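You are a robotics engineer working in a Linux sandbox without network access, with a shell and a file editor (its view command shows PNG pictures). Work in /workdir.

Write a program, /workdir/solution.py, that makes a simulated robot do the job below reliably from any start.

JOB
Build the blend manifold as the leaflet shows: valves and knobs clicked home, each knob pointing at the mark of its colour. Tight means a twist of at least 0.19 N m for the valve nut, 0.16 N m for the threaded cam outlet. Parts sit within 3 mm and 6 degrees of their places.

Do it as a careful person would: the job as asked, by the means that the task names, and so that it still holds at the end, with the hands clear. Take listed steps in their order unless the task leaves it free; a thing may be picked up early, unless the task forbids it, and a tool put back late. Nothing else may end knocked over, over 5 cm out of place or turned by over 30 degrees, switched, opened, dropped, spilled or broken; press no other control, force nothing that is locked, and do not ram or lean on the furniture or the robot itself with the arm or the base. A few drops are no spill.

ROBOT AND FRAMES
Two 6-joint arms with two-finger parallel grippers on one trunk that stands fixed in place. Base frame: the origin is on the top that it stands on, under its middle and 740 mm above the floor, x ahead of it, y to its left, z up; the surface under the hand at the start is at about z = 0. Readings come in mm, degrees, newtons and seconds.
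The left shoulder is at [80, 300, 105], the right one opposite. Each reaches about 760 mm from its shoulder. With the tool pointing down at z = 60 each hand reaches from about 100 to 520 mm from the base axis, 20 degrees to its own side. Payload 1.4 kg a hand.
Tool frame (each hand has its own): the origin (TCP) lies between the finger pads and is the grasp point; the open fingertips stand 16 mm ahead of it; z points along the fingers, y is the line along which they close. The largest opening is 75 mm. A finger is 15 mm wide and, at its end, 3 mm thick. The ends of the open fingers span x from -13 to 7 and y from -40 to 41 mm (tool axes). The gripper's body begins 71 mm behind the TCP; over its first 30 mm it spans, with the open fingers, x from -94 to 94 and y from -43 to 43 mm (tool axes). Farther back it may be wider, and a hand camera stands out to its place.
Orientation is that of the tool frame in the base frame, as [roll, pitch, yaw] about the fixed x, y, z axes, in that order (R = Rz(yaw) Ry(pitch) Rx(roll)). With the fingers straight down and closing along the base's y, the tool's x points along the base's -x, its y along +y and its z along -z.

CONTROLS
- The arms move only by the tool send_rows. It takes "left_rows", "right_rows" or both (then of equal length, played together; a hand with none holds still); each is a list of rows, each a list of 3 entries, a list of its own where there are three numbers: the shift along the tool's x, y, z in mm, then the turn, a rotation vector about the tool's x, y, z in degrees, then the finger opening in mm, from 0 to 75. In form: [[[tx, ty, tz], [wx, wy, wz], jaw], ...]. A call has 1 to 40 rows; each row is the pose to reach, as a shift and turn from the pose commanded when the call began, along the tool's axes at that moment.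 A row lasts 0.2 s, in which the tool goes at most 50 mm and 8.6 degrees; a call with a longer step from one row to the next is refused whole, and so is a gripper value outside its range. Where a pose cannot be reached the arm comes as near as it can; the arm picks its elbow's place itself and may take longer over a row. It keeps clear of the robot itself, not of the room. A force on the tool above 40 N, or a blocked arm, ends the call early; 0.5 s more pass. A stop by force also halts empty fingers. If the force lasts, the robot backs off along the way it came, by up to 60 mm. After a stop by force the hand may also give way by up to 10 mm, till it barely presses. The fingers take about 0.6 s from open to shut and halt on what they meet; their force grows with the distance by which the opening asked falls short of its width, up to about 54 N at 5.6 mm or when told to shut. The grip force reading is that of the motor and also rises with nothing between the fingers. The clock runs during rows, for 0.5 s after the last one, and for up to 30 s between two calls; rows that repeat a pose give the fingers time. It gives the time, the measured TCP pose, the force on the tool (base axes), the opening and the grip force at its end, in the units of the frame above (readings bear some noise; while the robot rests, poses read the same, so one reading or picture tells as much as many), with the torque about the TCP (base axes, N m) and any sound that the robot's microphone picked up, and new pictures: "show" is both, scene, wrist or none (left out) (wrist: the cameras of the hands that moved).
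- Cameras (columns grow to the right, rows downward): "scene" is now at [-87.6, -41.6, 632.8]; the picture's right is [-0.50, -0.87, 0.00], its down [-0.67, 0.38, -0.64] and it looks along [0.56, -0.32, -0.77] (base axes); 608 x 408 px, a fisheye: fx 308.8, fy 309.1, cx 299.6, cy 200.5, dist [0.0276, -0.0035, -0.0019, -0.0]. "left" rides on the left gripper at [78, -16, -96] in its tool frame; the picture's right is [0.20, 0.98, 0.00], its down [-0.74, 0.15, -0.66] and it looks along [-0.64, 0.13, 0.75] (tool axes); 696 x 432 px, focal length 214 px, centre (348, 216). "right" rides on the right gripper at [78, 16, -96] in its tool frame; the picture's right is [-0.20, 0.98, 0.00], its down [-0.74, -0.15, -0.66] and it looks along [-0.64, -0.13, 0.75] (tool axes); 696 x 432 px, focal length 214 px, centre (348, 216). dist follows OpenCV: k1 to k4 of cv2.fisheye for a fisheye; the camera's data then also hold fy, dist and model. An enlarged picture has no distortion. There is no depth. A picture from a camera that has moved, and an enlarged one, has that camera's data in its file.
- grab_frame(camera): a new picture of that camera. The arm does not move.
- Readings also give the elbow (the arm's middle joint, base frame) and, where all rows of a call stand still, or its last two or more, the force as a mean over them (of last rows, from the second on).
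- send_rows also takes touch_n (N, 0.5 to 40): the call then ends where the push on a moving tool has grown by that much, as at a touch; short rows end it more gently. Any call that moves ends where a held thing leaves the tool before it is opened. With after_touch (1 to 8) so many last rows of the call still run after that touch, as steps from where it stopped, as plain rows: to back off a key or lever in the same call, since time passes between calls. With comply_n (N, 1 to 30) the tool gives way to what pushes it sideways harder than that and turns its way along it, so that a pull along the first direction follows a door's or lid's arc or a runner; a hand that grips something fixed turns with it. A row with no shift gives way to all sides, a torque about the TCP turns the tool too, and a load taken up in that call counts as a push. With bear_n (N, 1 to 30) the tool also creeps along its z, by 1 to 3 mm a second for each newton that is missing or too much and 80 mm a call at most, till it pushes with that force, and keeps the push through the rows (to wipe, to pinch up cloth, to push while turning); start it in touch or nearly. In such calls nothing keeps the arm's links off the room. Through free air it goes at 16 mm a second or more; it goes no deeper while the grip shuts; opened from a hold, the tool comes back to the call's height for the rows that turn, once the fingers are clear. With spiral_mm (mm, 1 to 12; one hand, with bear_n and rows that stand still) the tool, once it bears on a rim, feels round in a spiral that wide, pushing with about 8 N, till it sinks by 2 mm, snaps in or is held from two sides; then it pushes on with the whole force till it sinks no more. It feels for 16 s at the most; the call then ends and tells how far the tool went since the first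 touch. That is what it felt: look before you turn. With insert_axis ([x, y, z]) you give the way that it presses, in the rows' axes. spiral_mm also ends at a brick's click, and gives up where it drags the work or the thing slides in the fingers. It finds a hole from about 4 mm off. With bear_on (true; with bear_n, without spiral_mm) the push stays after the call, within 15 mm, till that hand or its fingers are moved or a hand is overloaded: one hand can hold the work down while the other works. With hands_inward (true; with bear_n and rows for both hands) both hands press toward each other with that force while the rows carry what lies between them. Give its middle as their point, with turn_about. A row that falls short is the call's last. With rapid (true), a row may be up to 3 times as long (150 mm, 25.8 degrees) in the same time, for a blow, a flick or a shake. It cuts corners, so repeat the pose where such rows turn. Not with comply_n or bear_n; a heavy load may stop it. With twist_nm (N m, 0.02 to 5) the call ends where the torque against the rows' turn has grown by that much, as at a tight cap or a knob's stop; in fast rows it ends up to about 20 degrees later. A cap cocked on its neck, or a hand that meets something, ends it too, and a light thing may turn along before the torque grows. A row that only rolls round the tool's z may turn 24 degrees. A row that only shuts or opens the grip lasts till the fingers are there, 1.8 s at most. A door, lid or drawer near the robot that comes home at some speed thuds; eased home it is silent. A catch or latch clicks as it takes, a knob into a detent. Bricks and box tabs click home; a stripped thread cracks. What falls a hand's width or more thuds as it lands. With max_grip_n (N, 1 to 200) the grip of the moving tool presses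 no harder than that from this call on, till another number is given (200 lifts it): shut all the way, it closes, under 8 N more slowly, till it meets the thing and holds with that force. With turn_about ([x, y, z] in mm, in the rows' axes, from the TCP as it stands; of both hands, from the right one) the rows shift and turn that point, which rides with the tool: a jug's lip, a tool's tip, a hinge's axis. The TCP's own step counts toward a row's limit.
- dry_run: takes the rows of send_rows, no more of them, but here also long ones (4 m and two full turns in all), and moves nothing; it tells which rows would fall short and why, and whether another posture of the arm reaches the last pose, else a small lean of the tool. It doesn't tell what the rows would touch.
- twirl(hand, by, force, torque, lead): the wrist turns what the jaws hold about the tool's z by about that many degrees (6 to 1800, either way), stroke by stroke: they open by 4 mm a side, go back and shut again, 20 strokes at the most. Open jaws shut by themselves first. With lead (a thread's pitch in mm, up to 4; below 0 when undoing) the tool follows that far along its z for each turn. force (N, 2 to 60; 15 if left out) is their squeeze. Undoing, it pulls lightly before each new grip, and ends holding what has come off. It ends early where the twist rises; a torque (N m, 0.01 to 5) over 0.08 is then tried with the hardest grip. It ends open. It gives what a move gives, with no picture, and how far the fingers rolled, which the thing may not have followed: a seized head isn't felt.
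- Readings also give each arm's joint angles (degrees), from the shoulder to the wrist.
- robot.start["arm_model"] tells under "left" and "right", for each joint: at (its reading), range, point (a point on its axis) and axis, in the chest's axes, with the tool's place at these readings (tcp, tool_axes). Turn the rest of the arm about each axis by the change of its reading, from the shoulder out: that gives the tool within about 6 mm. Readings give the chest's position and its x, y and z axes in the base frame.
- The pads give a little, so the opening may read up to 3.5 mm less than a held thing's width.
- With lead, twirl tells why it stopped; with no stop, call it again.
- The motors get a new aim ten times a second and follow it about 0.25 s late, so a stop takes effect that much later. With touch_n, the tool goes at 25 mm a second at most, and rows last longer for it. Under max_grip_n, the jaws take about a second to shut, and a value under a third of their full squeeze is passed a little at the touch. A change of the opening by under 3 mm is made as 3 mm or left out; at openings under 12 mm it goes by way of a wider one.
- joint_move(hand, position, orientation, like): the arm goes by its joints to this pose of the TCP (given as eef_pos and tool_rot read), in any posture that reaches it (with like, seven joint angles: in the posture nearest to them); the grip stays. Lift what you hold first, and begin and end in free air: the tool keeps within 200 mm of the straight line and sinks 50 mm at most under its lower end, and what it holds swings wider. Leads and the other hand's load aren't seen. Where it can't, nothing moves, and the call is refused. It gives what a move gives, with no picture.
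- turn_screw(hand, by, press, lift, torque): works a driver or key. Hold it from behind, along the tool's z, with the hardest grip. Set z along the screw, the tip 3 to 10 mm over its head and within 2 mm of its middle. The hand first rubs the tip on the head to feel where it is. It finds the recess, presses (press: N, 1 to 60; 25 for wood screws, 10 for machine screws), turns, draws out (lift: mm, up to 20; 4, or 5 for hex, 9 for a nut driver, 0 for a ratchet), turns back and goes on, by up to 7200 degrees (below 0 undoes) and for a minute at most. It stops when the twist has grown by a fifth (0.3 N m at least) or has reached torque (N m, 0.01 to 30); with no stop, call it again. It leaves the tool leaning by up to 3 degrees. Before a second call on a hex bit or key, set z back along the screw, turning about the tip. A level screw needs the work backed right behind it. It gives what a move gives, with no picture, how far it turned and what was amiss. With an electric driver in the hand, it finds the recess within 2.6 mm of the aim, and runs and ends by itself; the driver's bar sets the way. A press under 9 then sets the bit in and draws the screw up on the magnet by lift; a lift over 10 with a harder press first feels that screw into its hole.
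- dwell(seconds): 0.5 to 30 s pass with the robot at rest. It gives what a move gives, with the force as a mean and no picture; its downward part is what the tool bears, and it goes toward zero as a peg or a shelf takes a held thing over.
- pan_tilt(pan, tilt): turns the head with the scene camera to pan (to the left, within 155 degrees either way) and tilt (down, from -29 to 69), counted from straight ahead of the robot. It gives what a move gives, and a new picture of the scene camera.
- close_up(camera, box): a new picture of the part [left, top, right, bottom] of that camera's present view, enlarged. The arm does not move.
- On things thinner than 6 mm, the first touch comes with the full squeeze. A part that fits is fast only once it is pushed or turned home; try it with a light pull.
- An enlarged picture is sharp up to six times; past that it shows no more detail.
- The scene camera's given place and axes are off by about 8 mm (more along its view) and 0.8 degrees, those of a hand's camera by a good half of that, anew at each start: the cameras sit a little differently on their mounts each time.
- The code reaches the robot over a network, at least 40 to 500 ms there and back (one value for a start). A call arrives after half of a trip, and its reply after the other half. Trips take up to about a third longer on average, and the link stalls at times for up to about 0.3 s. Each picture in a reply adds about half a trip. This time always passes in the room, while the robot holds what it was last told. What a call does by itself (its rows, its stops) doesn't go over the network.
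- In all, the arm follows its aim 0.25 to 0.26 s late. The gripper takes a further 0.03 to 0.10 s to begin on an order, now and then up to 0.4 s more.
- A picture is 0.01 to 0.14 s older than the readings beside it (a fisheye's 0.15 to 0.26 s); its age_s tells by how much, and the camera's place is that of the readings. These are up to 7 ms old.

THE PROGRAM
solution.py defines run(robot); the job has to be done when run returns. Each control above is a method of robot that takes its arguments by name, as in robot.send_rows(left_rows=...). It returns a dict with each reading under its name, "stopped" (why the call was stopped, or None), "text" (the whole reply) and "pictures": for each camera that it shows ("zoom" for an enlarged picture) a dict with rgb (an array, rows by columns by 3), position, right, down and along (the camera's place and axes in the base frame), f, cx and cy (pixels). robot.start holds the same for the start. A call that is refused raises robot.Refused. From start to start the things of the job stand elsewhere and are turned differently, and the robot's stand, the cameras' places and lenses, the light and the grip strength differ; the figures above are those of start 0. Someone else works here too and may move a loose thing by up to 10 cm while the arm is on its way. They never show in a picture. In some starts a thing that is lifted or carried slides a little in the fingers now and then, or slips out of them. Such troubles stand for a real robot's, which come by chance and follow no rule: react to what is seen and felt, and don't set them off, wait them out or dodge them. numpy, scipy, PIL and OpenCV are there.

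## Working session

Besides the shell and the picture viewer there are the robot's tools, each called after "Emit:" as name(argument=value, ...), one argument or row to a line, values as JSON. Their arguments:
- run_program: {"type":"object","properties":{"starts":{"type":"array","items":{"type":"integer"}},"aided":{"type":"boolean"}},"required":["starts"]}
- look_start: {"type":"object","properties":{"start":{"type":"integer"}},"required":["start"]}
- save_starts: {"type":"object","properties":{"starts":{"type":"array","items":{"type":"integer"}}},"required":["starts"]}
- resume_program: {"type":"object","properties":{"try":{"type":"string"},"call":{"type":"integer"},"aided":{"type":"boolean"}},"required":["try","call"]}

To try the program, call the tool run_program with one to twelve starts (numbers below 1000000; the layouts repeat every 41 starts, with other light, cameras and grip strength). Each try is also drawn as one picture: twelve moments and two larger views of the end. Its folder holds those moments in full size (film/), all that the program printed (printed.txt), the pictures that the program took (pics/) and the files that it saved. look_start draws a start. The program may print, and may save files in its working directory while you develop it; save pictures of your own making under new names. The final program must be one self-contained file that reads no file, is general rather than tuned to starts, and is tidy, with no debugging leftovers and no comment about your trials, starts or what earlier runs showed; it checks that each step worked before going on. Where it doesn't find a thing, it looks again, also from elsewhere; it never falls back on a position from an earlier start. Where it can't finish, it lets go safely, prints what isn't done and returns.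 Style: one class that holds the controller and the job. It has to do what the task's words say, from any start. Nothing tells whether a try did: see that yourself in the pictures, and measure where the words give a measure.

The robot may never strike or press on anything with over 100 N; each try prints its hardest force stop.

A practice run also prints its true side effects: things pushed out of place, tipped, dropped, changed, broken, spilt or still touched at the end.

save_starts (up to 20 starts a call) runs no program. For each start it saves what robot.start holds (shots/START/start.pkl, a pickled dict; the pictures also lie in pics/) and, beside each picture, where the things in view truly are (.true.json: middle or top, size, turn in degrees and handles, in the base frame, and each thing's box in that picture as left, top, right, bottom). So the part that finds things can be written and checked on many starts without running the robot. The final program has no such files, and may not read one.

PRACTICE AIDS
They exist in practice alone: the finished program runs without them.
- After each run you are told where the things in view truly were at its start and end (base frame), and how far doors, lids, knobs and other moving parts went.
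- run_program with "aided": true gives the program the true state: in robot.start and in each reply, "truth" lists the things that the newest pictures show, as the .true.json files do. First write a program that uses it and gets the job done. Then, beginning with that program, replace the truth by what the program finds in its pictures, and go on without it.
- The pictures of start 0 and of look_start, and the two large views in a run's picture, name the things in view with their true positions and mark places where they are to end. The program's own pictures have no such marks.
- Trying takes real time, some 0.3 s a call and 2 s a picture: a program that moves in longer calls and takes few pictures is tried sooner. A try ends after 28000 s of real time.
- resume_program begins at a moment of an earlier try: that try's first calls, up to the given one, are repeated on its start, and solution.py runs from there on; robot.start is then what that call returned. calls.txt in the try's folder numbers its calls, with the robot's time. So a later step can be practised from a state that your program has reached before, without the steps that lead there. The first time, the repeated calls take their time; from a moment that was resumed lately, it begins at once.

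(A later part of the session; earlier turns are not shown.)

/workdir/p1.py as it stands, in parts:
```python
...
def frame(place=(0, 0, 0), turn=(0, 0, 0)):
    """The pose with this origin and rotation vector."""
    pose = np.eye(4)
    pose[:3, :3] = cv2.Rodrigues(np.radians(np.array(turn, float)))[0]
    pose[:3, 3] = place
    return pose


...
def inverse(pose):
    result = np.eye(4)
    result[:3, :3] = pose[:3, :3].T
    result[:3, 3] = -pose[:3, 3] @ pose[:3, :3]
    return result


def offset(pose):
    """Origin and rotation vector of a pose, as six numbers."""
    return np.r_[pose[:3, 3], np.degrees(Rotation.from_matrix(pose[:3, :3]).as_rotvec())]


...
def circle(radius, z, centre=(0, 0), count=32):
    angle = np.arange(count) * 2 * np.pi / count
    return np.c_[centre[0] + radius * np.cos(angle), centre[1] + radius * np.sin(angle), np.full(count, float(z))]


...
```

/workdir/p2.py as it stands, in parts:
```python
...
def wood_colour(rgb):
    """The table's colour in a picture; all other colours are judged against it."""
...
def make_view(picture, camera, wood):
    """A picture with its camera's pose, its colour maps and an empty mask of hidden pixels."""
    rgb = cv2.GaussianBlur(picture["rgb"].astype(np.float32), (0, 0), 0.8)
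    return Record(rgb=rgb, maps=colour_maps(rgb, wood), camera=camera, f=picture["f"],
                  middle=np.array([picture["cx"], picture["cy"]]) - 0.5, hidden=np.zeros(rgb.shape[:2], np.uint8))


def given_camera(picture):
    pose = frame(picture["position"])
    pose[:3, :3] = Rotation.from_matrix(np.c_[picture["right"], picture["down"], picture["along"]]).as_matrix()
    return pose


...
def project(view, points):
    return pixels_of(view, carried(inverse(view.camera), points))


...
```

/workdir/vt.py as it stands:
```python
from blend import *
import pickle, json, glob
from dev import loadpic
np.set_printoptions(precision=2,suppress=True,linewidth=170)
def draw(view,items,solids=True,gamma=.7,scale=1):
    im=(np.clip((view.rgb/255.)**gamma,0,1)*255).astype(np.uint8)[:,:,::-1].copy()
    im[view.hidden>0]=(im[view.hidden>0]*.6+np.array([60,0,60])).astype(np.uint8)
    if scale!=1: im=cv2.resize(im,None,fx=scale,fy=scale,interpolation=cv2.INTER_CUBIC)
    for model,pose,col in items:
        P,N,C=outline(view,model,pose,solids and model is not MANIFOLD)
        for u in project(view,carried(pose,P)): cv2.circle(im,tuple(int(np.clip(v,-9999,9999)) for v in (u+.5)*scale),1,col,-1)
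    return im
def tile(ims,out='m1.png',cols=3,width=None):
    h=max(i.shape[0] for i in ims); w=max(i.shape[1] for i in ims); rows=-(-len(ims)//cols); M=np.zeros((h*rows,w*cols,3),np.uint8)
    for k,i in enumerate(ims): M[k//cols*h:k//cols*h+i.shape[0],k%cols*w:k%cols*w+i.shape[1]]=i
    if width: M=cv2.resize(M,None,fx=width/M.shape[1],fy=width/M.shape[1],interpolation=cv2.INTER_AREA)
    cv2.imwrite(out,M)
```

View /workdir/start0/pics/000_scene.png

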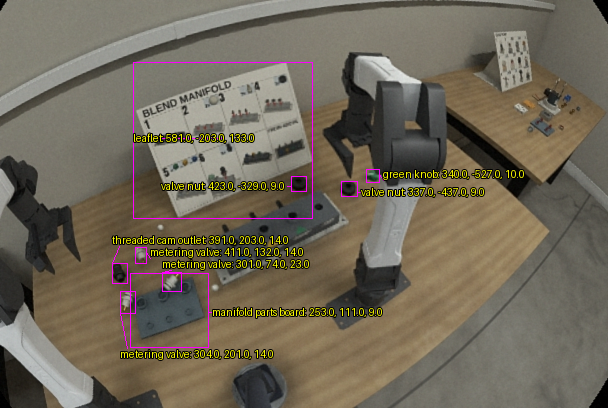

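```bash
cd /workdir && ls runs runs/001* runs/00[1-4]*/pics | head -120; python -c "
import json
for c in ('scene','left','right'):
    t=json.load(open('shots/0/pics/000_%s.true.json'%c))
    print(c, json.dumps(t)[:1800])
"; cat t7.py
```

```text
runs:
001_start0
004_start0
005_start0
006_start0
007_start0
007_start12
007_start7
008_start0

runs/001_start0:
calls.txt
film
film.png
pics
printed.txt
solution.py

runs/001_start0/pics:
000_left.json
000_left.png
000_right.json
000_right.png
000_scene.json
000_scene.png
001_zoom.json
001_zoom.png
002_zoom.json
002_zoom.png
003_zoom.json
003_zoom.png
004_zoom.json
004_zoom.png
005_zoom.json
005_zoom.png
006_zoom.json
006_zoom.png
007_zoom.json
007_zoom.png

runs/004_start0/pics:
000_left.json
000_left.png
000_right.json
000_right.png
000_scene.json
000_scene.png
055_zoom.json
055_zoom.png
056_zoom.json
056_zoom.png
057_left.json
057_left.png
scene {"time_s": 0.0, "things": [{"name": "check ball", "centre": [476.0, 63.0, 8.0], "size": [16.0, 16.0, 16.0], "yaw": -139.0, "tilt": 0, "foot_top_z": [0.0, 16.0]}, {"name": "metering valve", "centre": [304.0, 201.0, 14.0], "size": [28.0, 28.0, 45.0], "yaw": 130.0, "tilt": 90, "foot_top_z": [0.0, 28.0], "box": [120, 291, 135, 313]}, {"name": "valve nut", "centre": [337.0, -437.0, 9.0], "size": [42.0, 42.0, 18.0], "yaw": 37.0, "tilt": 0, "foot_top_z": [0.0, 18.0], "box": [341, 181, 357, 196]}, {"name": "blue knob", "centre": [281.0, -708.0, 10.0], "size": [32.0, 41.0, 19.0], "yaw": 76.0, "tilt": 0, "foot_top_z": [0.0, 19.0]}, {"name": "metering valve", "centre": [411.0, 132.0, 14.0], "size": [28.0, 28.0, 45.0], "yaw": -174.0, "tilt": 90, "foot_top_z": [0.0, 28.0], "box": [135, 247, 146, 263]}, {"name": "valve nut", "centre": [423.0, -329.0, 9.0], "size": [42.0, 42.0, 18.0], "yaw": 15.0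, "tilt": 0, "foot_top_z": [0.0, 18.0], "box": [291, 176, 306, 191]}, {"name": "yellow knob", "centre": [194.0, -427.0, 10.0], "size": [32.0, 41.0, 19.0], "yaw": 56.0, "tilt": 0, "foot_top_z": [0.0, 19.0]}, {"name": "metering valve", "centre": [301.0, 74.0, 23.0], "size": [28.0, 28.0, 45.0], "yaw": -61.0, "tilt": 90, "foot_top_z": [9.0, 37.0], "box": [162, 272, 181, 291]}, {"name": "valve nut", "centre": [242.0, -505.0, 9.0], "size": [42.0, 42.0, 18.0], "yaw": -99.0, "tilt": 0, "foot_top_z": [0.0, 18.0]}, {"name": "green knob", "centre": [340.0, -527.0, 10.0], "size": [32.0, 41.0, 19.0], "yaw": 165.0, "tilt": 0, "foot_top_z": [0.0, 19.0], "box": [366, 169, 379, 182]}, {"name": "threaded cam outlet", "centre": [391.0, 203.0, 14.0], "size": [34.0, 29.0, 50.0], "yaw": 97.0, "tilt": 96, "foot_top_z": [-3.0, 32.0], "box": [112, 263, 127, 283]}, {"name": "manifold parts board", "centre": [253.0, 111
left {"time_s": 0.0, "things": [{"name": "check ball", "centre": [476.0, 63.0, 8.0], "size": [16.0, 16.0, 16.0], "yaw": -139.0, "tilt": 0, "foot_top_z": [0.0, 16.0], "box": [108, 156, 130, 171]}, {"name": "metering valve", "centre": [304.0, 201.0, 14.0], "size": [28.0, 28.0, 45.0], "yaw": 130.0, "tilt": 90, "foot_top_z": [0.0, 28.0], "box": [204, 0, 246, 18]}, {"name": "valve nut", "centre": [337.0, -437.0, 9.0], "size": [42.0, 42.0, 18.0], "yaw": 37.0, "tilt": 0, "foot_top_z": [0.0, 18.0]}, {"name": "blue knob", "centre": [281.0, -708.0, 10.0], "size": [32.0, 41.0, 19.0], "yaw": 76.0, "tilt": 0, "foot_top_z": [0.0, 19.0]}, {"name": "metering valve", "centre": [411.0, 132.0, 14.0], "size": [28.0, 28.0, 45.0], "yaw": -174.0, "tilt": 90, "foot_top_z": [0.0, 28.0], "box": [149, 89, 188, 145]}, {"name": "valve nut", "centre": [423.0, -329.0, 9.0], "size": [42.0, 42.0, 18.0], "yaw": 15.0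, "tilt": 0, "foot_top_z": [0.0, 18.0]}, {"name": "yellow knob", "centre": [194.0, -427.0, 10.0], "size": [32.0, 41.0, 19.0], "yaw": 56.0, "tilt": 0, "foot_top_z": [0.0, 19.0]}, {"name": "metering valve", "centre": [301.0, 74.0, 23.0], "size": [28.0, 28.0, 45.0], "yaw": -61.0, "tilt": 90, "foot_top_z": [9.0, 37.0]}, {"name": "valve nut", "centre": [242.0, -505.0, 9.0], "size": [42.0, 42.0, 18.0], "yaw": -99.0, "tilt": 0, "foot_top_z": [0.0, 18.0]}, {"name": "green knob", "centre": [340.0, -527.0, 10.0], "size": [32.0, 41.0, 19.0], "yaw": 165.0, "tilt": 0, "foot_top_z": [0.0, 19.0]}, {"name": "threaded cam outlet", "centre": [391.0, 203.0, 14.0], "size": [34.0, 29.0, 50.0], "yaw": 97.0, "tilt": 96, "foot_top_z": [-3.0, 32.0], "box": [218, 78, 263, 143]}, {"name": "manifold parts board", "centre": [253.0, 111.0, 9.0], "size": [156.0, 104.0, 17.0], "yaw": -95.0, "tilt": 0, "foot_top_z": [0.0, 17.0]},
right {"time_s": 0.0, "things": [{"name": "check ball", "centre": [476.0, 63.0, 8.0], "size": [16.0, 16.0, 16.0], "yaw": -139.0, "tilt": 0, "foot_top_z": [0.0, 16.0]}, {"name": "metering valve", "centre": [304.0, 201.0, 14.0], "size": [28.0, 28.0, 45.0], "yaw": 130.0, "tilt": 90, "foot_top_z": [0.0, 28.0]}, {"name": "valve nut", "centre": [337.0, -437.0, 9.0], "size": [42.0, 42.0, 18.0], "yaw": 37.0, "tilt": 0, "foot_top_z": [0.0, 18.0], "box": [329, 154, 367, 194]}, {"name": "blue knob", "centre": [281.0, -708.0, 10.0], "size": [32.0, 41.0, 19.0], "yaw": 76.0, "tilt": 0, "foot_top_z": [0.0, 19.0], "box": [84, 165, 132, 203]}, {"name": "metering valve", "centre": [411.0, 132.0, 14.0], "size": [28.0, 28.0, 45.0], "yaw": -174.0, "tilt": 90, "foot_top_z": [0.0, 28.0]}, {"name": "valve nut", "centre": [423.0, -329.0, 9.0], "size": [42.0, 42.0, 18.0], "yaw": 15.0, "tilt": 0, "foot_top_z":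 [0.0, 18.0], "box": [423, 195, 461, 227]}, {"name": "yellow knob", "centre": [194.0, -427.0, 10.0], "size": [32.0, 41.0, 19.0], "yaw": 56.0, "tilt": 0, "foot_top_z": [0.0, 19.0], "box": [292, 0, 340, 37]}, {"name": "metering valve", "centre": [301.0, 74.0, 23.0], "size": [28.0, 28.0, 45.0], "yaw": -61.0, "tilt": 90, "foot_top_z": [9.0, 37.0]}, {"name": "valve nut", "centre": [242.0, -505.0, 9.0], "size": [42.0, 42.0, 18.0], "yaw": -99.0, "tilt": 0, "foot_top_z": [0.0, 18.0], "box": [222, 73, 277, 130]}, {"name": "green knob", "centre": [340.0, -527.0, 10.0], "size": [32.0, 41.0, 19.0], "yaw": 165.0, "tilt": 0, "foot_top_z": [0.0, 19.0], "box": [258, 178, 295, 208]}, {"name": "threaded cam outlet", "centre": [391.0, 203.0, 14.0], "size": [34.0, 29.0, 50.0], "yaw": 97.0, "tilt": 96, "foot_top_z": [-3.0, 32.0]}, {"name": "manifold parts board", "centre": [253.0, 111.0, 9.0], "size": [156.0, 104.0, 1
exec(open('t6.py').read().split("data={}")[0].replace('print(h,','(h,'))
for run in('007_start0','007_start7','007_start12'):
  for h in('right','left'):
    k=Kin(h); A=[e for e in V if e['run']==run and e['cam']==h]; prev=None
    for e in A:
        Tt=e['Tc']@np.linalg.inv(MO[h]); e['qc']=k.ik(Tt[:3,3],Tt[:3,:3]); e['qe']=k.ik(e['read'][h+'_eef_pos'],rpy2R(e['read'][h+'_tool_rot'])); e['qj']=q6(e['read'],h); e['g']=grav(k,e['qc'])
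        e['dir']=np.sign(e['qj']-prev) if prev is not None else np.zeros(6); prev=e['qj']
    S=[e for e in A if e['n']>55 and e['med']<.3]
    print(run,h,'c-j',np.std([e['qc']-e['qj'] for e in S],0),'e-j',np.std([e['qe']-e['qj'] for e in S],0))
    def res(x,src,mode):
        M=S[0]['M']@tw(np.r_[x[12:15],0,0,x[15]]); out=[]
        for e in S:
            q=e[src]+x[:6]+np.r_[0,x[16:21]]*e['g']
            if mode>=1: q=q+x[21:27]*e['dir']
            if mode>=2: q=q+x[27:33]*np.radians(e[src]-[0,30,80,60,90,0])
            p,R=k.fk(q); Tt=T4(R,p); Tobs=M@np.linalg.inv(e['T'])@np.linalg.inv(MO[h]@tw(x[6:12])); 
            if mode>=2: Tobs[:3,3]=M[:3,3]+(Tobs[:3,3]-M[:3,3])*(1+x[33]/100)
            out.append(err(np.linalg.inv(Tt)@Tobs)*[1,1,1,4,4,4])
        return np.array(out)
    for src,mode in(('qe',0),('qj',0),('qj',1),('qj',2)):
        r=least_squares(lambda x:np.r_[res(x,src,mode).ravel(),x[:6]/3,x[6:9]/4,x[9:12]/.5,x[12:16]/10,x[16:]/3],np.zeros(34),loss='soft_l1'); x=r.x
        print('  ',src,mode,'rms',1.48*np.median(abs(res(x,src,mode)),0)/[1,1,1,4,4,4],*(('dir',x[21:27],'g',x[16:21]) if mode==1 else ('gain',x[27:34],'Mz',x[14].round(1)) if mode==2 else ()))
```

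```bash
cd /workdir && cat mont.py; python - <<'E'
import cv2,numpy as np
ims=[cv2.imread(f'runs/001_start0/pics/00{i}_zoom.png') for i in range(1,8)]
print([i.shape for i in ims])
from vt import tile
tile(ims,'m1.png',cols=4,width=2000)
E
```

```text
import sys
from PIL import Image
def mont(files,out,cols=3,size=None):
    ims=[Image.open(f).convert('RGB') for f in files]
    if size: ims=[i.resize((size,int(i.height*size/i.width)),Image.LANCZOS) for i in ims]
    w=max(i.width for i in ims);h=max(i.height for i in ims)
    rows=(len(ims)+cols-1)//cols
    M=Image.new('RGB',(w*cols,h*rows))
    for k,i in enumerate(ims): M.paste(i,((k%cols)*w,(k//cols)*h))
    M.save(out)
if __name__=='__main__':
    mont(sys.argv[4:],sys.argv[1],int(sys.argv[2]),int(sys.argv[3]))
[(608, 608, 3), (608, 608, 3), (608, 608, 3), (608, 608, 3), (608, 608, 3), (608, 608, 3), (608, 608, 3)]
```

View /workdir/m1.png

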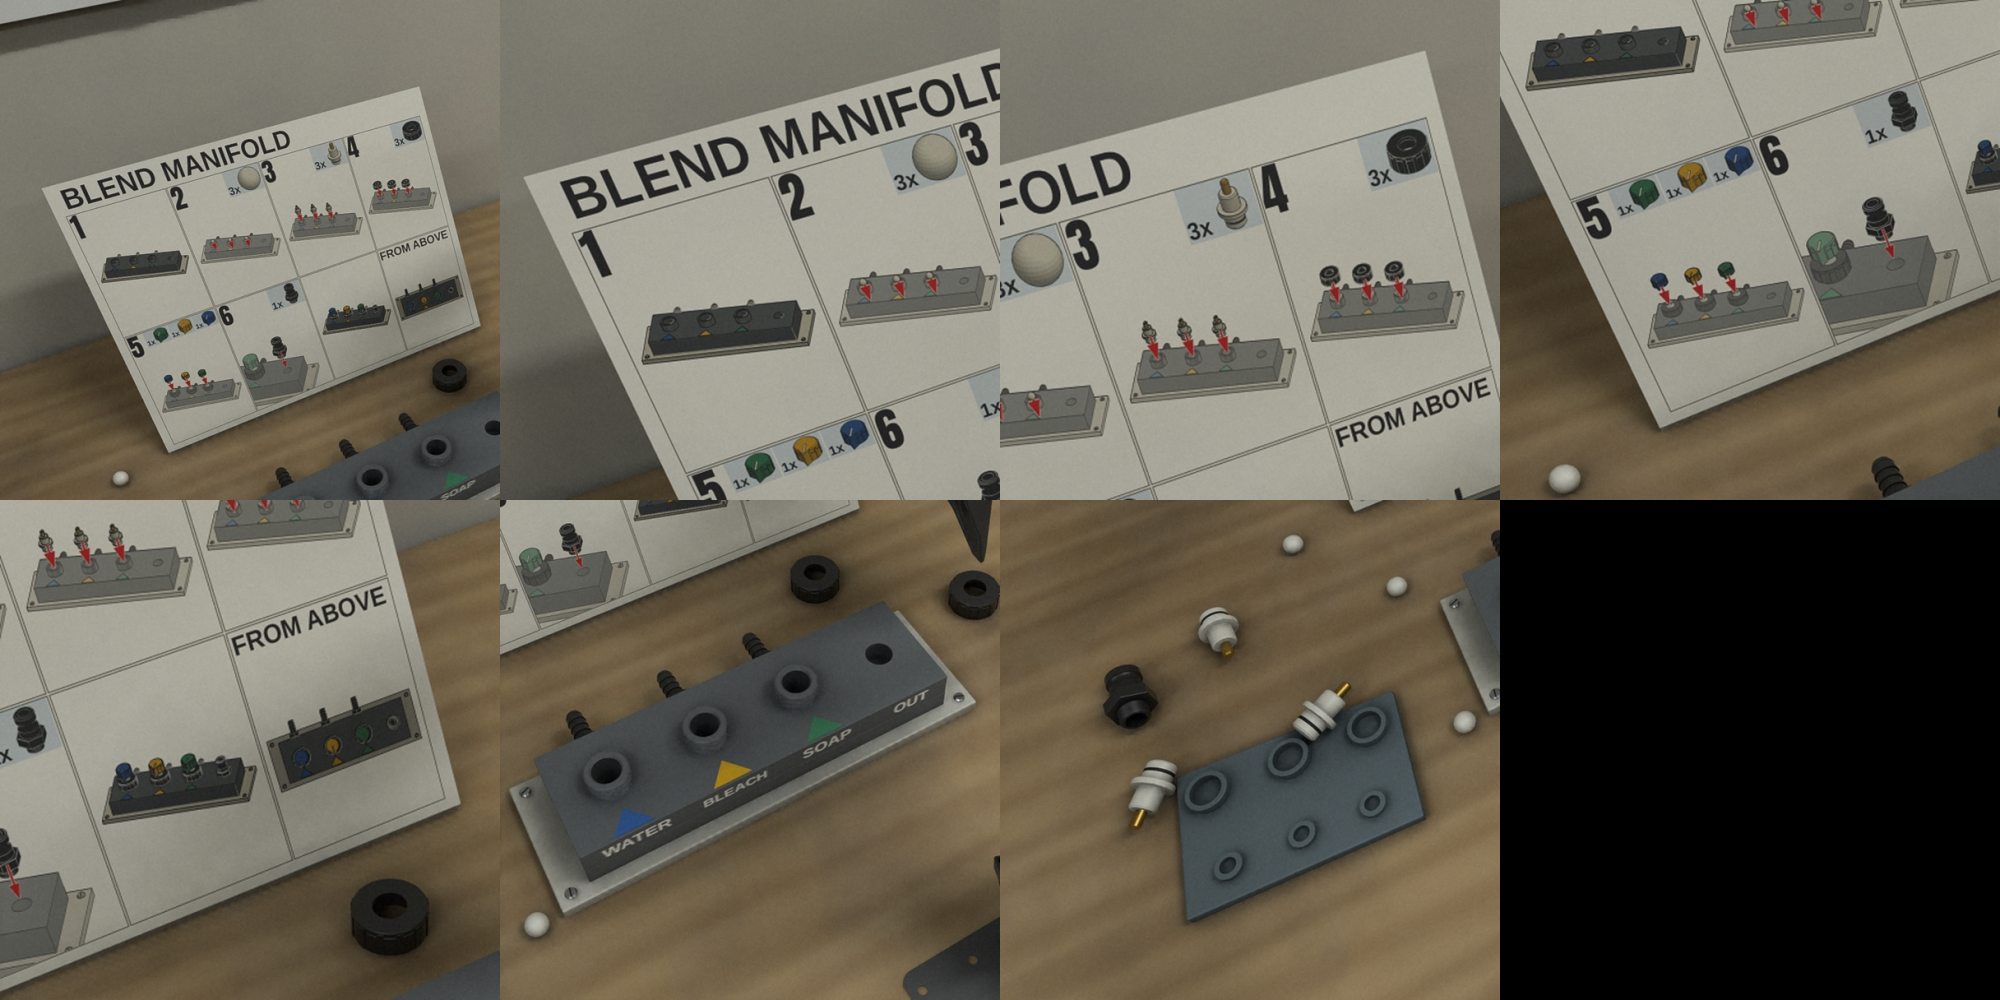

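```bash
cd /workdir && python - <<'E'
from vt import *
L=pickle.load(open('runs/008_start0/log.pkl','rb'))
print([(e['cam'],e['tag'],e['rgb'].shape,e['read'][e['cam']+'_width'] if e['cam']!='scene' else 0) for e in L])
ims=[(np.clip((e['rgb']/255.)**.6,0,1)*255).astype(np.uint8)[:,:,::-1] for e in L if e['cam']=='right']
tile(ims[:6],'m1.png',cols=2)
E
sed -n 1,80p t6.py
```

```text
[('scene', 'grip0_75', (608, 608, 3), 0), ('scene', 'grip0_0', (608, 608, 3), 0), ('scene', 'grip90_75', (608, 608, 3), 0), ('scene', 'grip90_0', (608, 608, 3), 0), ('scene', 'grip45_75', (608, 608, 3), 0), ('scene', 'grip45_0', (608, 608, 3), 0), ('left', 'jaw75', (432, 696, 3), 75.0), ('left', 'jaw75', (432, 696, 3), 75.0), ('left', 'jaw50', (432, 696, 3), 50.0), ('left', 'jaw50', (432, 696, 3), 50.0), ('left', 'jaw30', (432, 696, 3), 29.9), ('left', 'jaw30', (432, 696, 3), 29.9), ('left', 'jaw16', (432, 696, 3), 16.0), ('left', 'jaw16', (432, 696, 3), 16.0), ('left', 'jaw0', (432, 696, 3), 0.0), ('left', 'jaw0', (432, 696, 3), 0.0)]
from t4 import *
V=pickle.load(open('cal2.pkl','rb'))
def err(T): return np.r_[T[:3,3],logR(T[:3,:3])]
MO={}
for h in('right','left'):
    Ts=[np.linalg.inv(T4(rpy2R(e['read'][h+'_tool_rot']),e['read'][h+'_eef_pos']))@e['Tc'] for e in V if e['cam']==h]
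    MO[h]=T4(Rot.from_matrix([T[:3,:3] for T in Ts]).mean().as_matrix(),np.mean([T[:3,3] for T in Ts],0)); print(h,np.round(MO[h],4).tolist(),np.std([err(np.linalg.inv(MO[h])@T) for T in Ts],0))
def grav(k,q):
    fr,p,R=k.frames(q); m=[(0,0),(1.3,(fr[1][0]+fr[2][0])/2),(1.0,(fr[2][0]+fr[3][0])/2),(.45,(fr[3][0]+fr[4][0])/2),(.4,fr[4][0]+R[:,2]*20),(.55,fr[5][0]+R[:,2]*75)]
    return np.array([sum(mm*np.dot(np.cross((c-fr[j][0])/1000,[0,0,-9.81]),fr[j][1]) for mm,c in m[max(j,1):]) for j in range(6)])
data={}
for run in('007_start0','007_start7','007_start12'):
  for h in('right','left'):
    k=Kin(h); S=[e for e in V if e['run']==run and e['cam']==h and e['n']>55 and e['med']<.3]
    Q=[];prev=None
    for e in S:
        Tt=e['Tc']@np.linalg.inv(MO[h]); q=k.ik(Tt[:3,3],Tt[:3,:3]); e['q']=q; e['g']=grav(k,q)
    data[run,h]=S
    def res(x,mode):
        M=S[0]['M']@tw(np.r_[x[12:15],0,0,x[15]]); out=[]
        for e in S:
            q=e['q']+x[:6]
            if mode>=1: q=q+np.r_[0,x[16:21]]*e['g']
            if mode>=2: q=q+np.r_[0,x[21:26]]*np.tanh(e['g']/.05)
            p,R=k.fk(q); Tt=T4(R,p); Tobs=M@np.linalg.inv(e['T'])@np.linalg.inv(MO[h]@tw(x[6:12])); out.append(err(np.linalg.inv(Tt)@Tobs)*[1,1,1,4,4,4])
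        return np.array(out)
    r0=res(np.zeros(26),0); print(run,h,len(S),'raw mean',r0.mean(0)/[1,1,1,4,4,4],'sd',r0.std(0)/[1,1,1,4,4,4])
    for mode in(0,1,2):
        r=least_squares(lambda x:np.r_[res(x,mode).ravel(),x[:6]/3,x[6:9]/4,x[9:12]/.5,x[12:16]/10,x[16:]/3],np.zeros(26),loss='soft_l1'); x=r.x
        print('  ',mode,'off',x[:6],'mount',x[6:12],'M',x[12:16],x[16:16+5*mode],'rms',1.48*np.median(abs(res(x,mode)),0)/[1,1,1,4,4,4])Traceback (most recent call last):
  File "<stdin>", line 5, in <module>
  File "/workdir/vt.py", line 14, in tile
    h=max(i.shape[0] for i in ims); w=max(i.shape[1] for i in ims); rows=-(-len(ims)//cols); M=np.zeros((h*rows,w*cols,3),np.uint8)
ValueError: max() iterable argument is empty
```

View /workdir/m1.png

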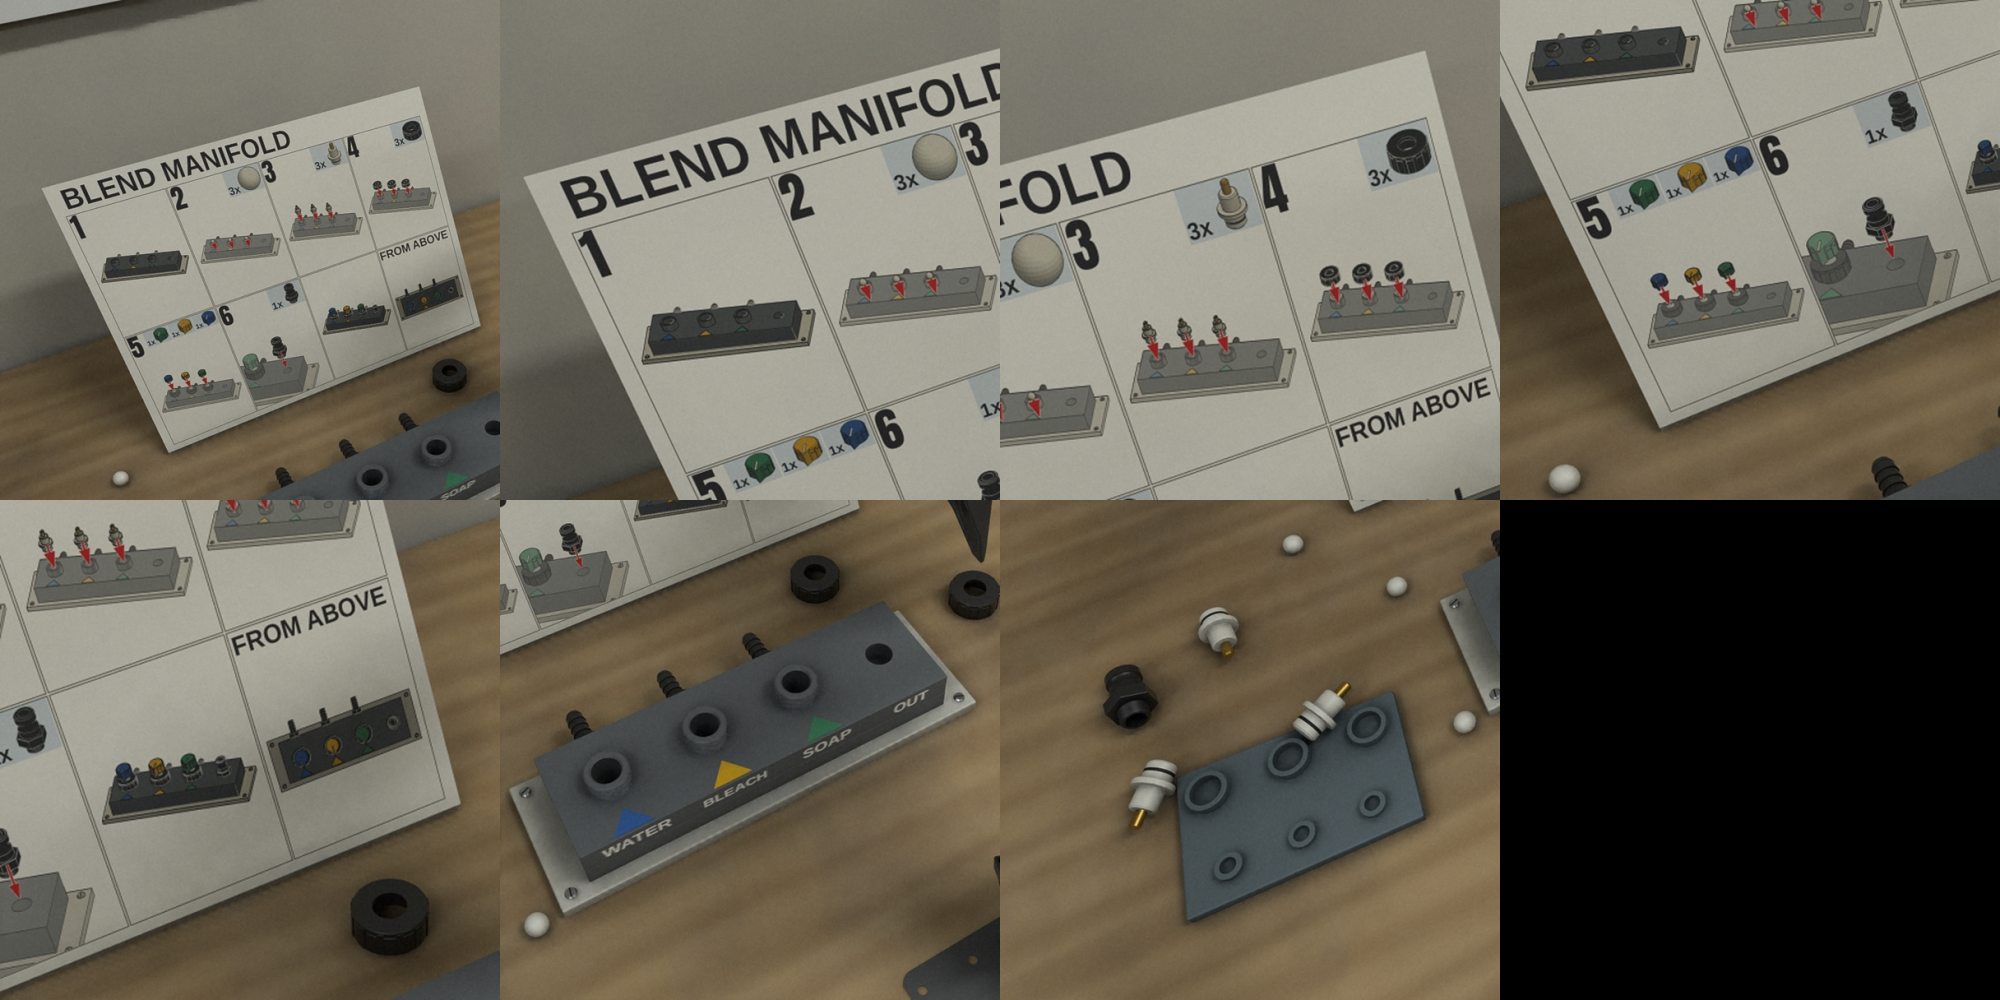

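```bash
cd /workdir && python - <<'E'
from vt import *
L=pickle.load(open('runs/008_start0/log.pkl','rb'))
ims=[(np.clip((e['rgb']/255.)**.6,0,1)*255).astype(np.uint8)[:,:,::-1] for e in L if e['cam']=='left']
tile([ims[i] for i in (0,1,4,5,8,9)],'m1.png',cols=2)
E
```

```text
(no output)
```

View /workdir/m1.png

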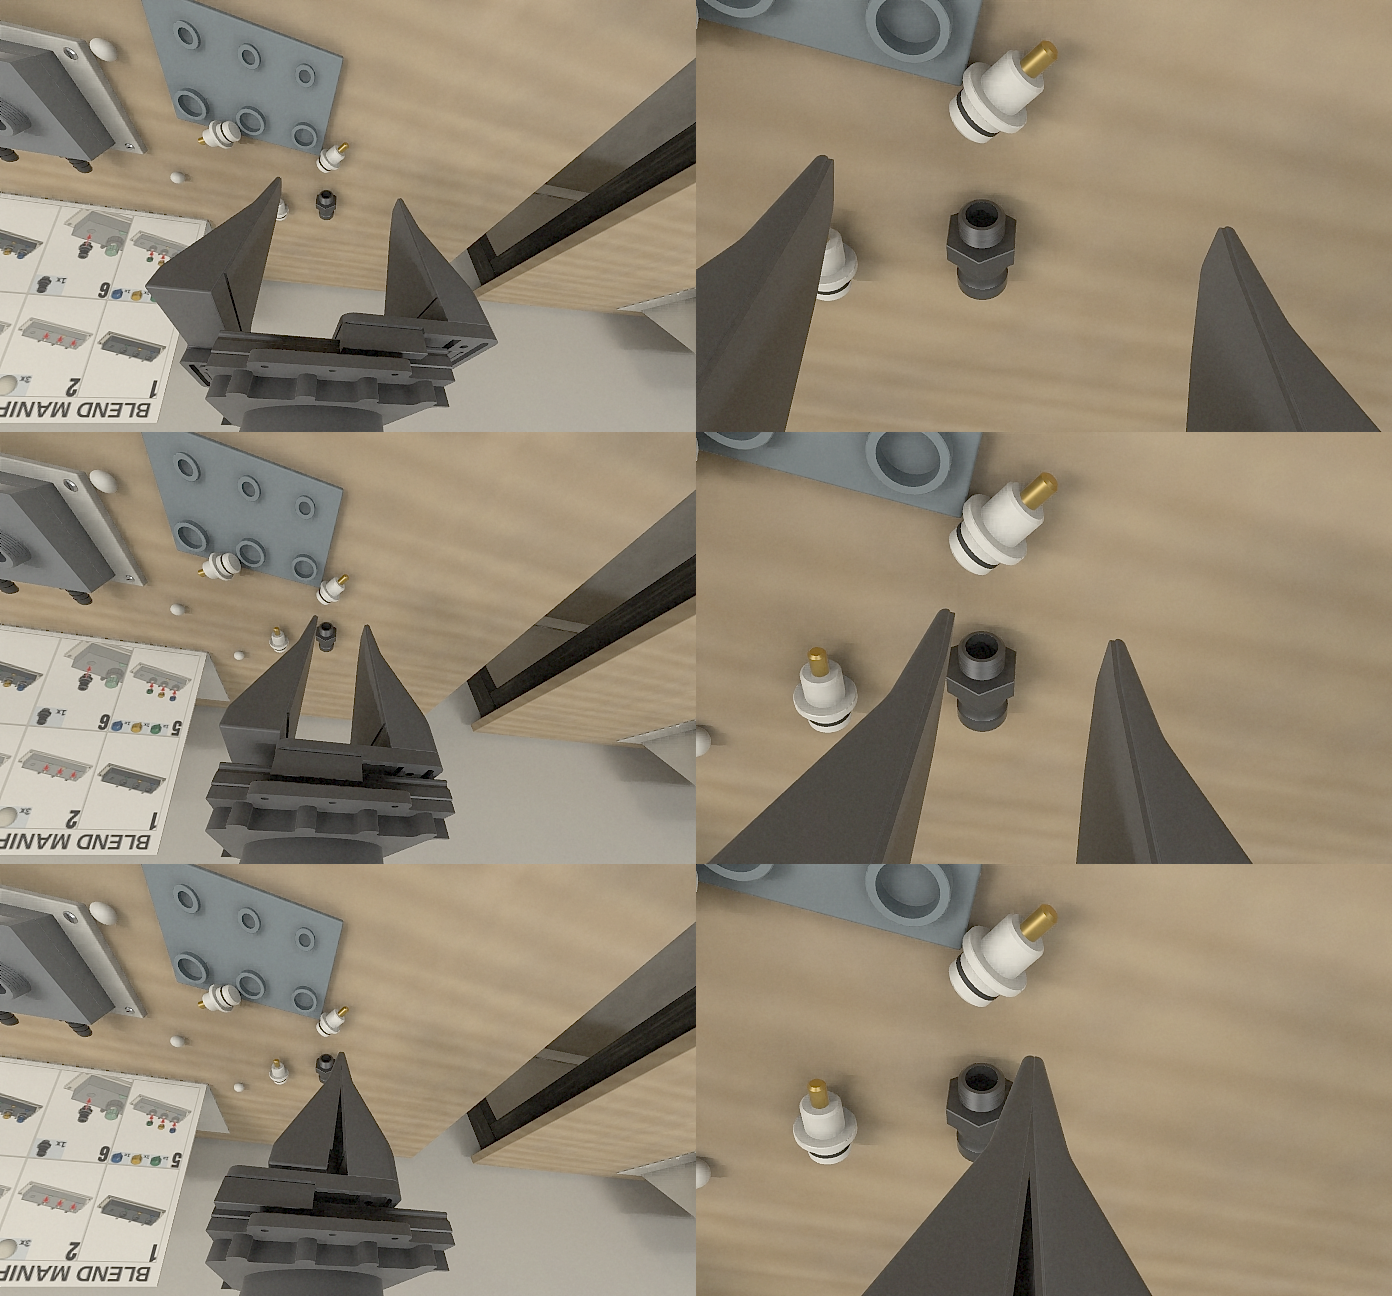

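```bash
cd /workdir && grep -n "def tw" -A3 t4.py; cat > t11.py <<'E'
from vt import *
def mk(R,p):
    T=np.eye(4); T[:3,:3]=Rotation.from_matrix(R).as_matrix(); T[:3,3]=p; return T
MO={'right':mk([[-0.2027,-0.7385,-0.6431],[0.9792,-0.153,-0.133],[0,-0.6567,0.7542]],(78.1,16.1,-96.1)),'left':mk([[0.203,-0.7387,-0.6428],[0.9792,0.153,0.1334],[0,-0.6565,0.7543]],(78.2,-16.1,-96.2))}
print(offset(MO['left']),offset(MO['right']))
L=pickle.load(open('runs/008_start0/log.pkl','rb'))
L=[e for e in L if e['cam']=='left']
m=[4.5,2.5,-3.7,.55,0,-.15]
ims=[]
for e in L[1::2]:
    v=make_view(e,MO['left']@frame(m[:3],m[3:]),wood_colour(L[0]['rgb']))
    # zoom camera orientation relative to the wide one
    Z=inverse(given_camera(L[0]))@given_camera(e); v.camera=v.camera@Z
    w=e['read']['left_width']; im=draw(v,[])
    for s in(-1,1):
        for P in([6,w/2,16],[6,w/2+2,16],[-5.5,w/2,16],[6.5,w/2+4.5,0],[6.5,w/2,0],[-18,w/2,0],[7,w/2+10,-22]):
            u=project(v,np.array([P[0],s*P[1],P[2]])); cv2.circle(im,tuple(int(x) for x in u+.5),2,(0,0,255),-1)
    ims.append(im); print(offset(Z),e['f'],e['cx'],e['cy'])
tile(ims[:4],cols=2)
E
python t11.py
```

```text
13:def tw(x): return T4(rv(x[3:6]),x[:3])
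14-sig=lambda x: np.clip(.5+x,0,1)
15-def maps(rgb):
16-    C=chroma(cv2.GaussianBlur(rgb.astype(np.float32),(0,0),.6)); C-=woodref(C); l,a,g=C[...,0],C[...,1],C[...,2]
[ 78.2  -16.1  -96.2  -34.35 -27.95  74.7 ] [ 78.1   16.1  -96.1  -29.51 -36.24  96.81]
[ 0.  0.  0. -0. -0.  0.] 707.8 357.9 285.6
[ 0.    0.    0.   -0.   -0.02  0.02] 707.8 357.9 285.6
[ 0.02 -0.06 -0.08 -0.01 -0.03  0.03] 707.8 357.9 285.6
[-0.08 -0.08 -0.09 -0.01 -0.05  0.04] 707.8 357.9 285.6
[ 0.09  0.09 -0.05 -0.01 -0.01 -0.  ] 707.8 357.9 285.6
```

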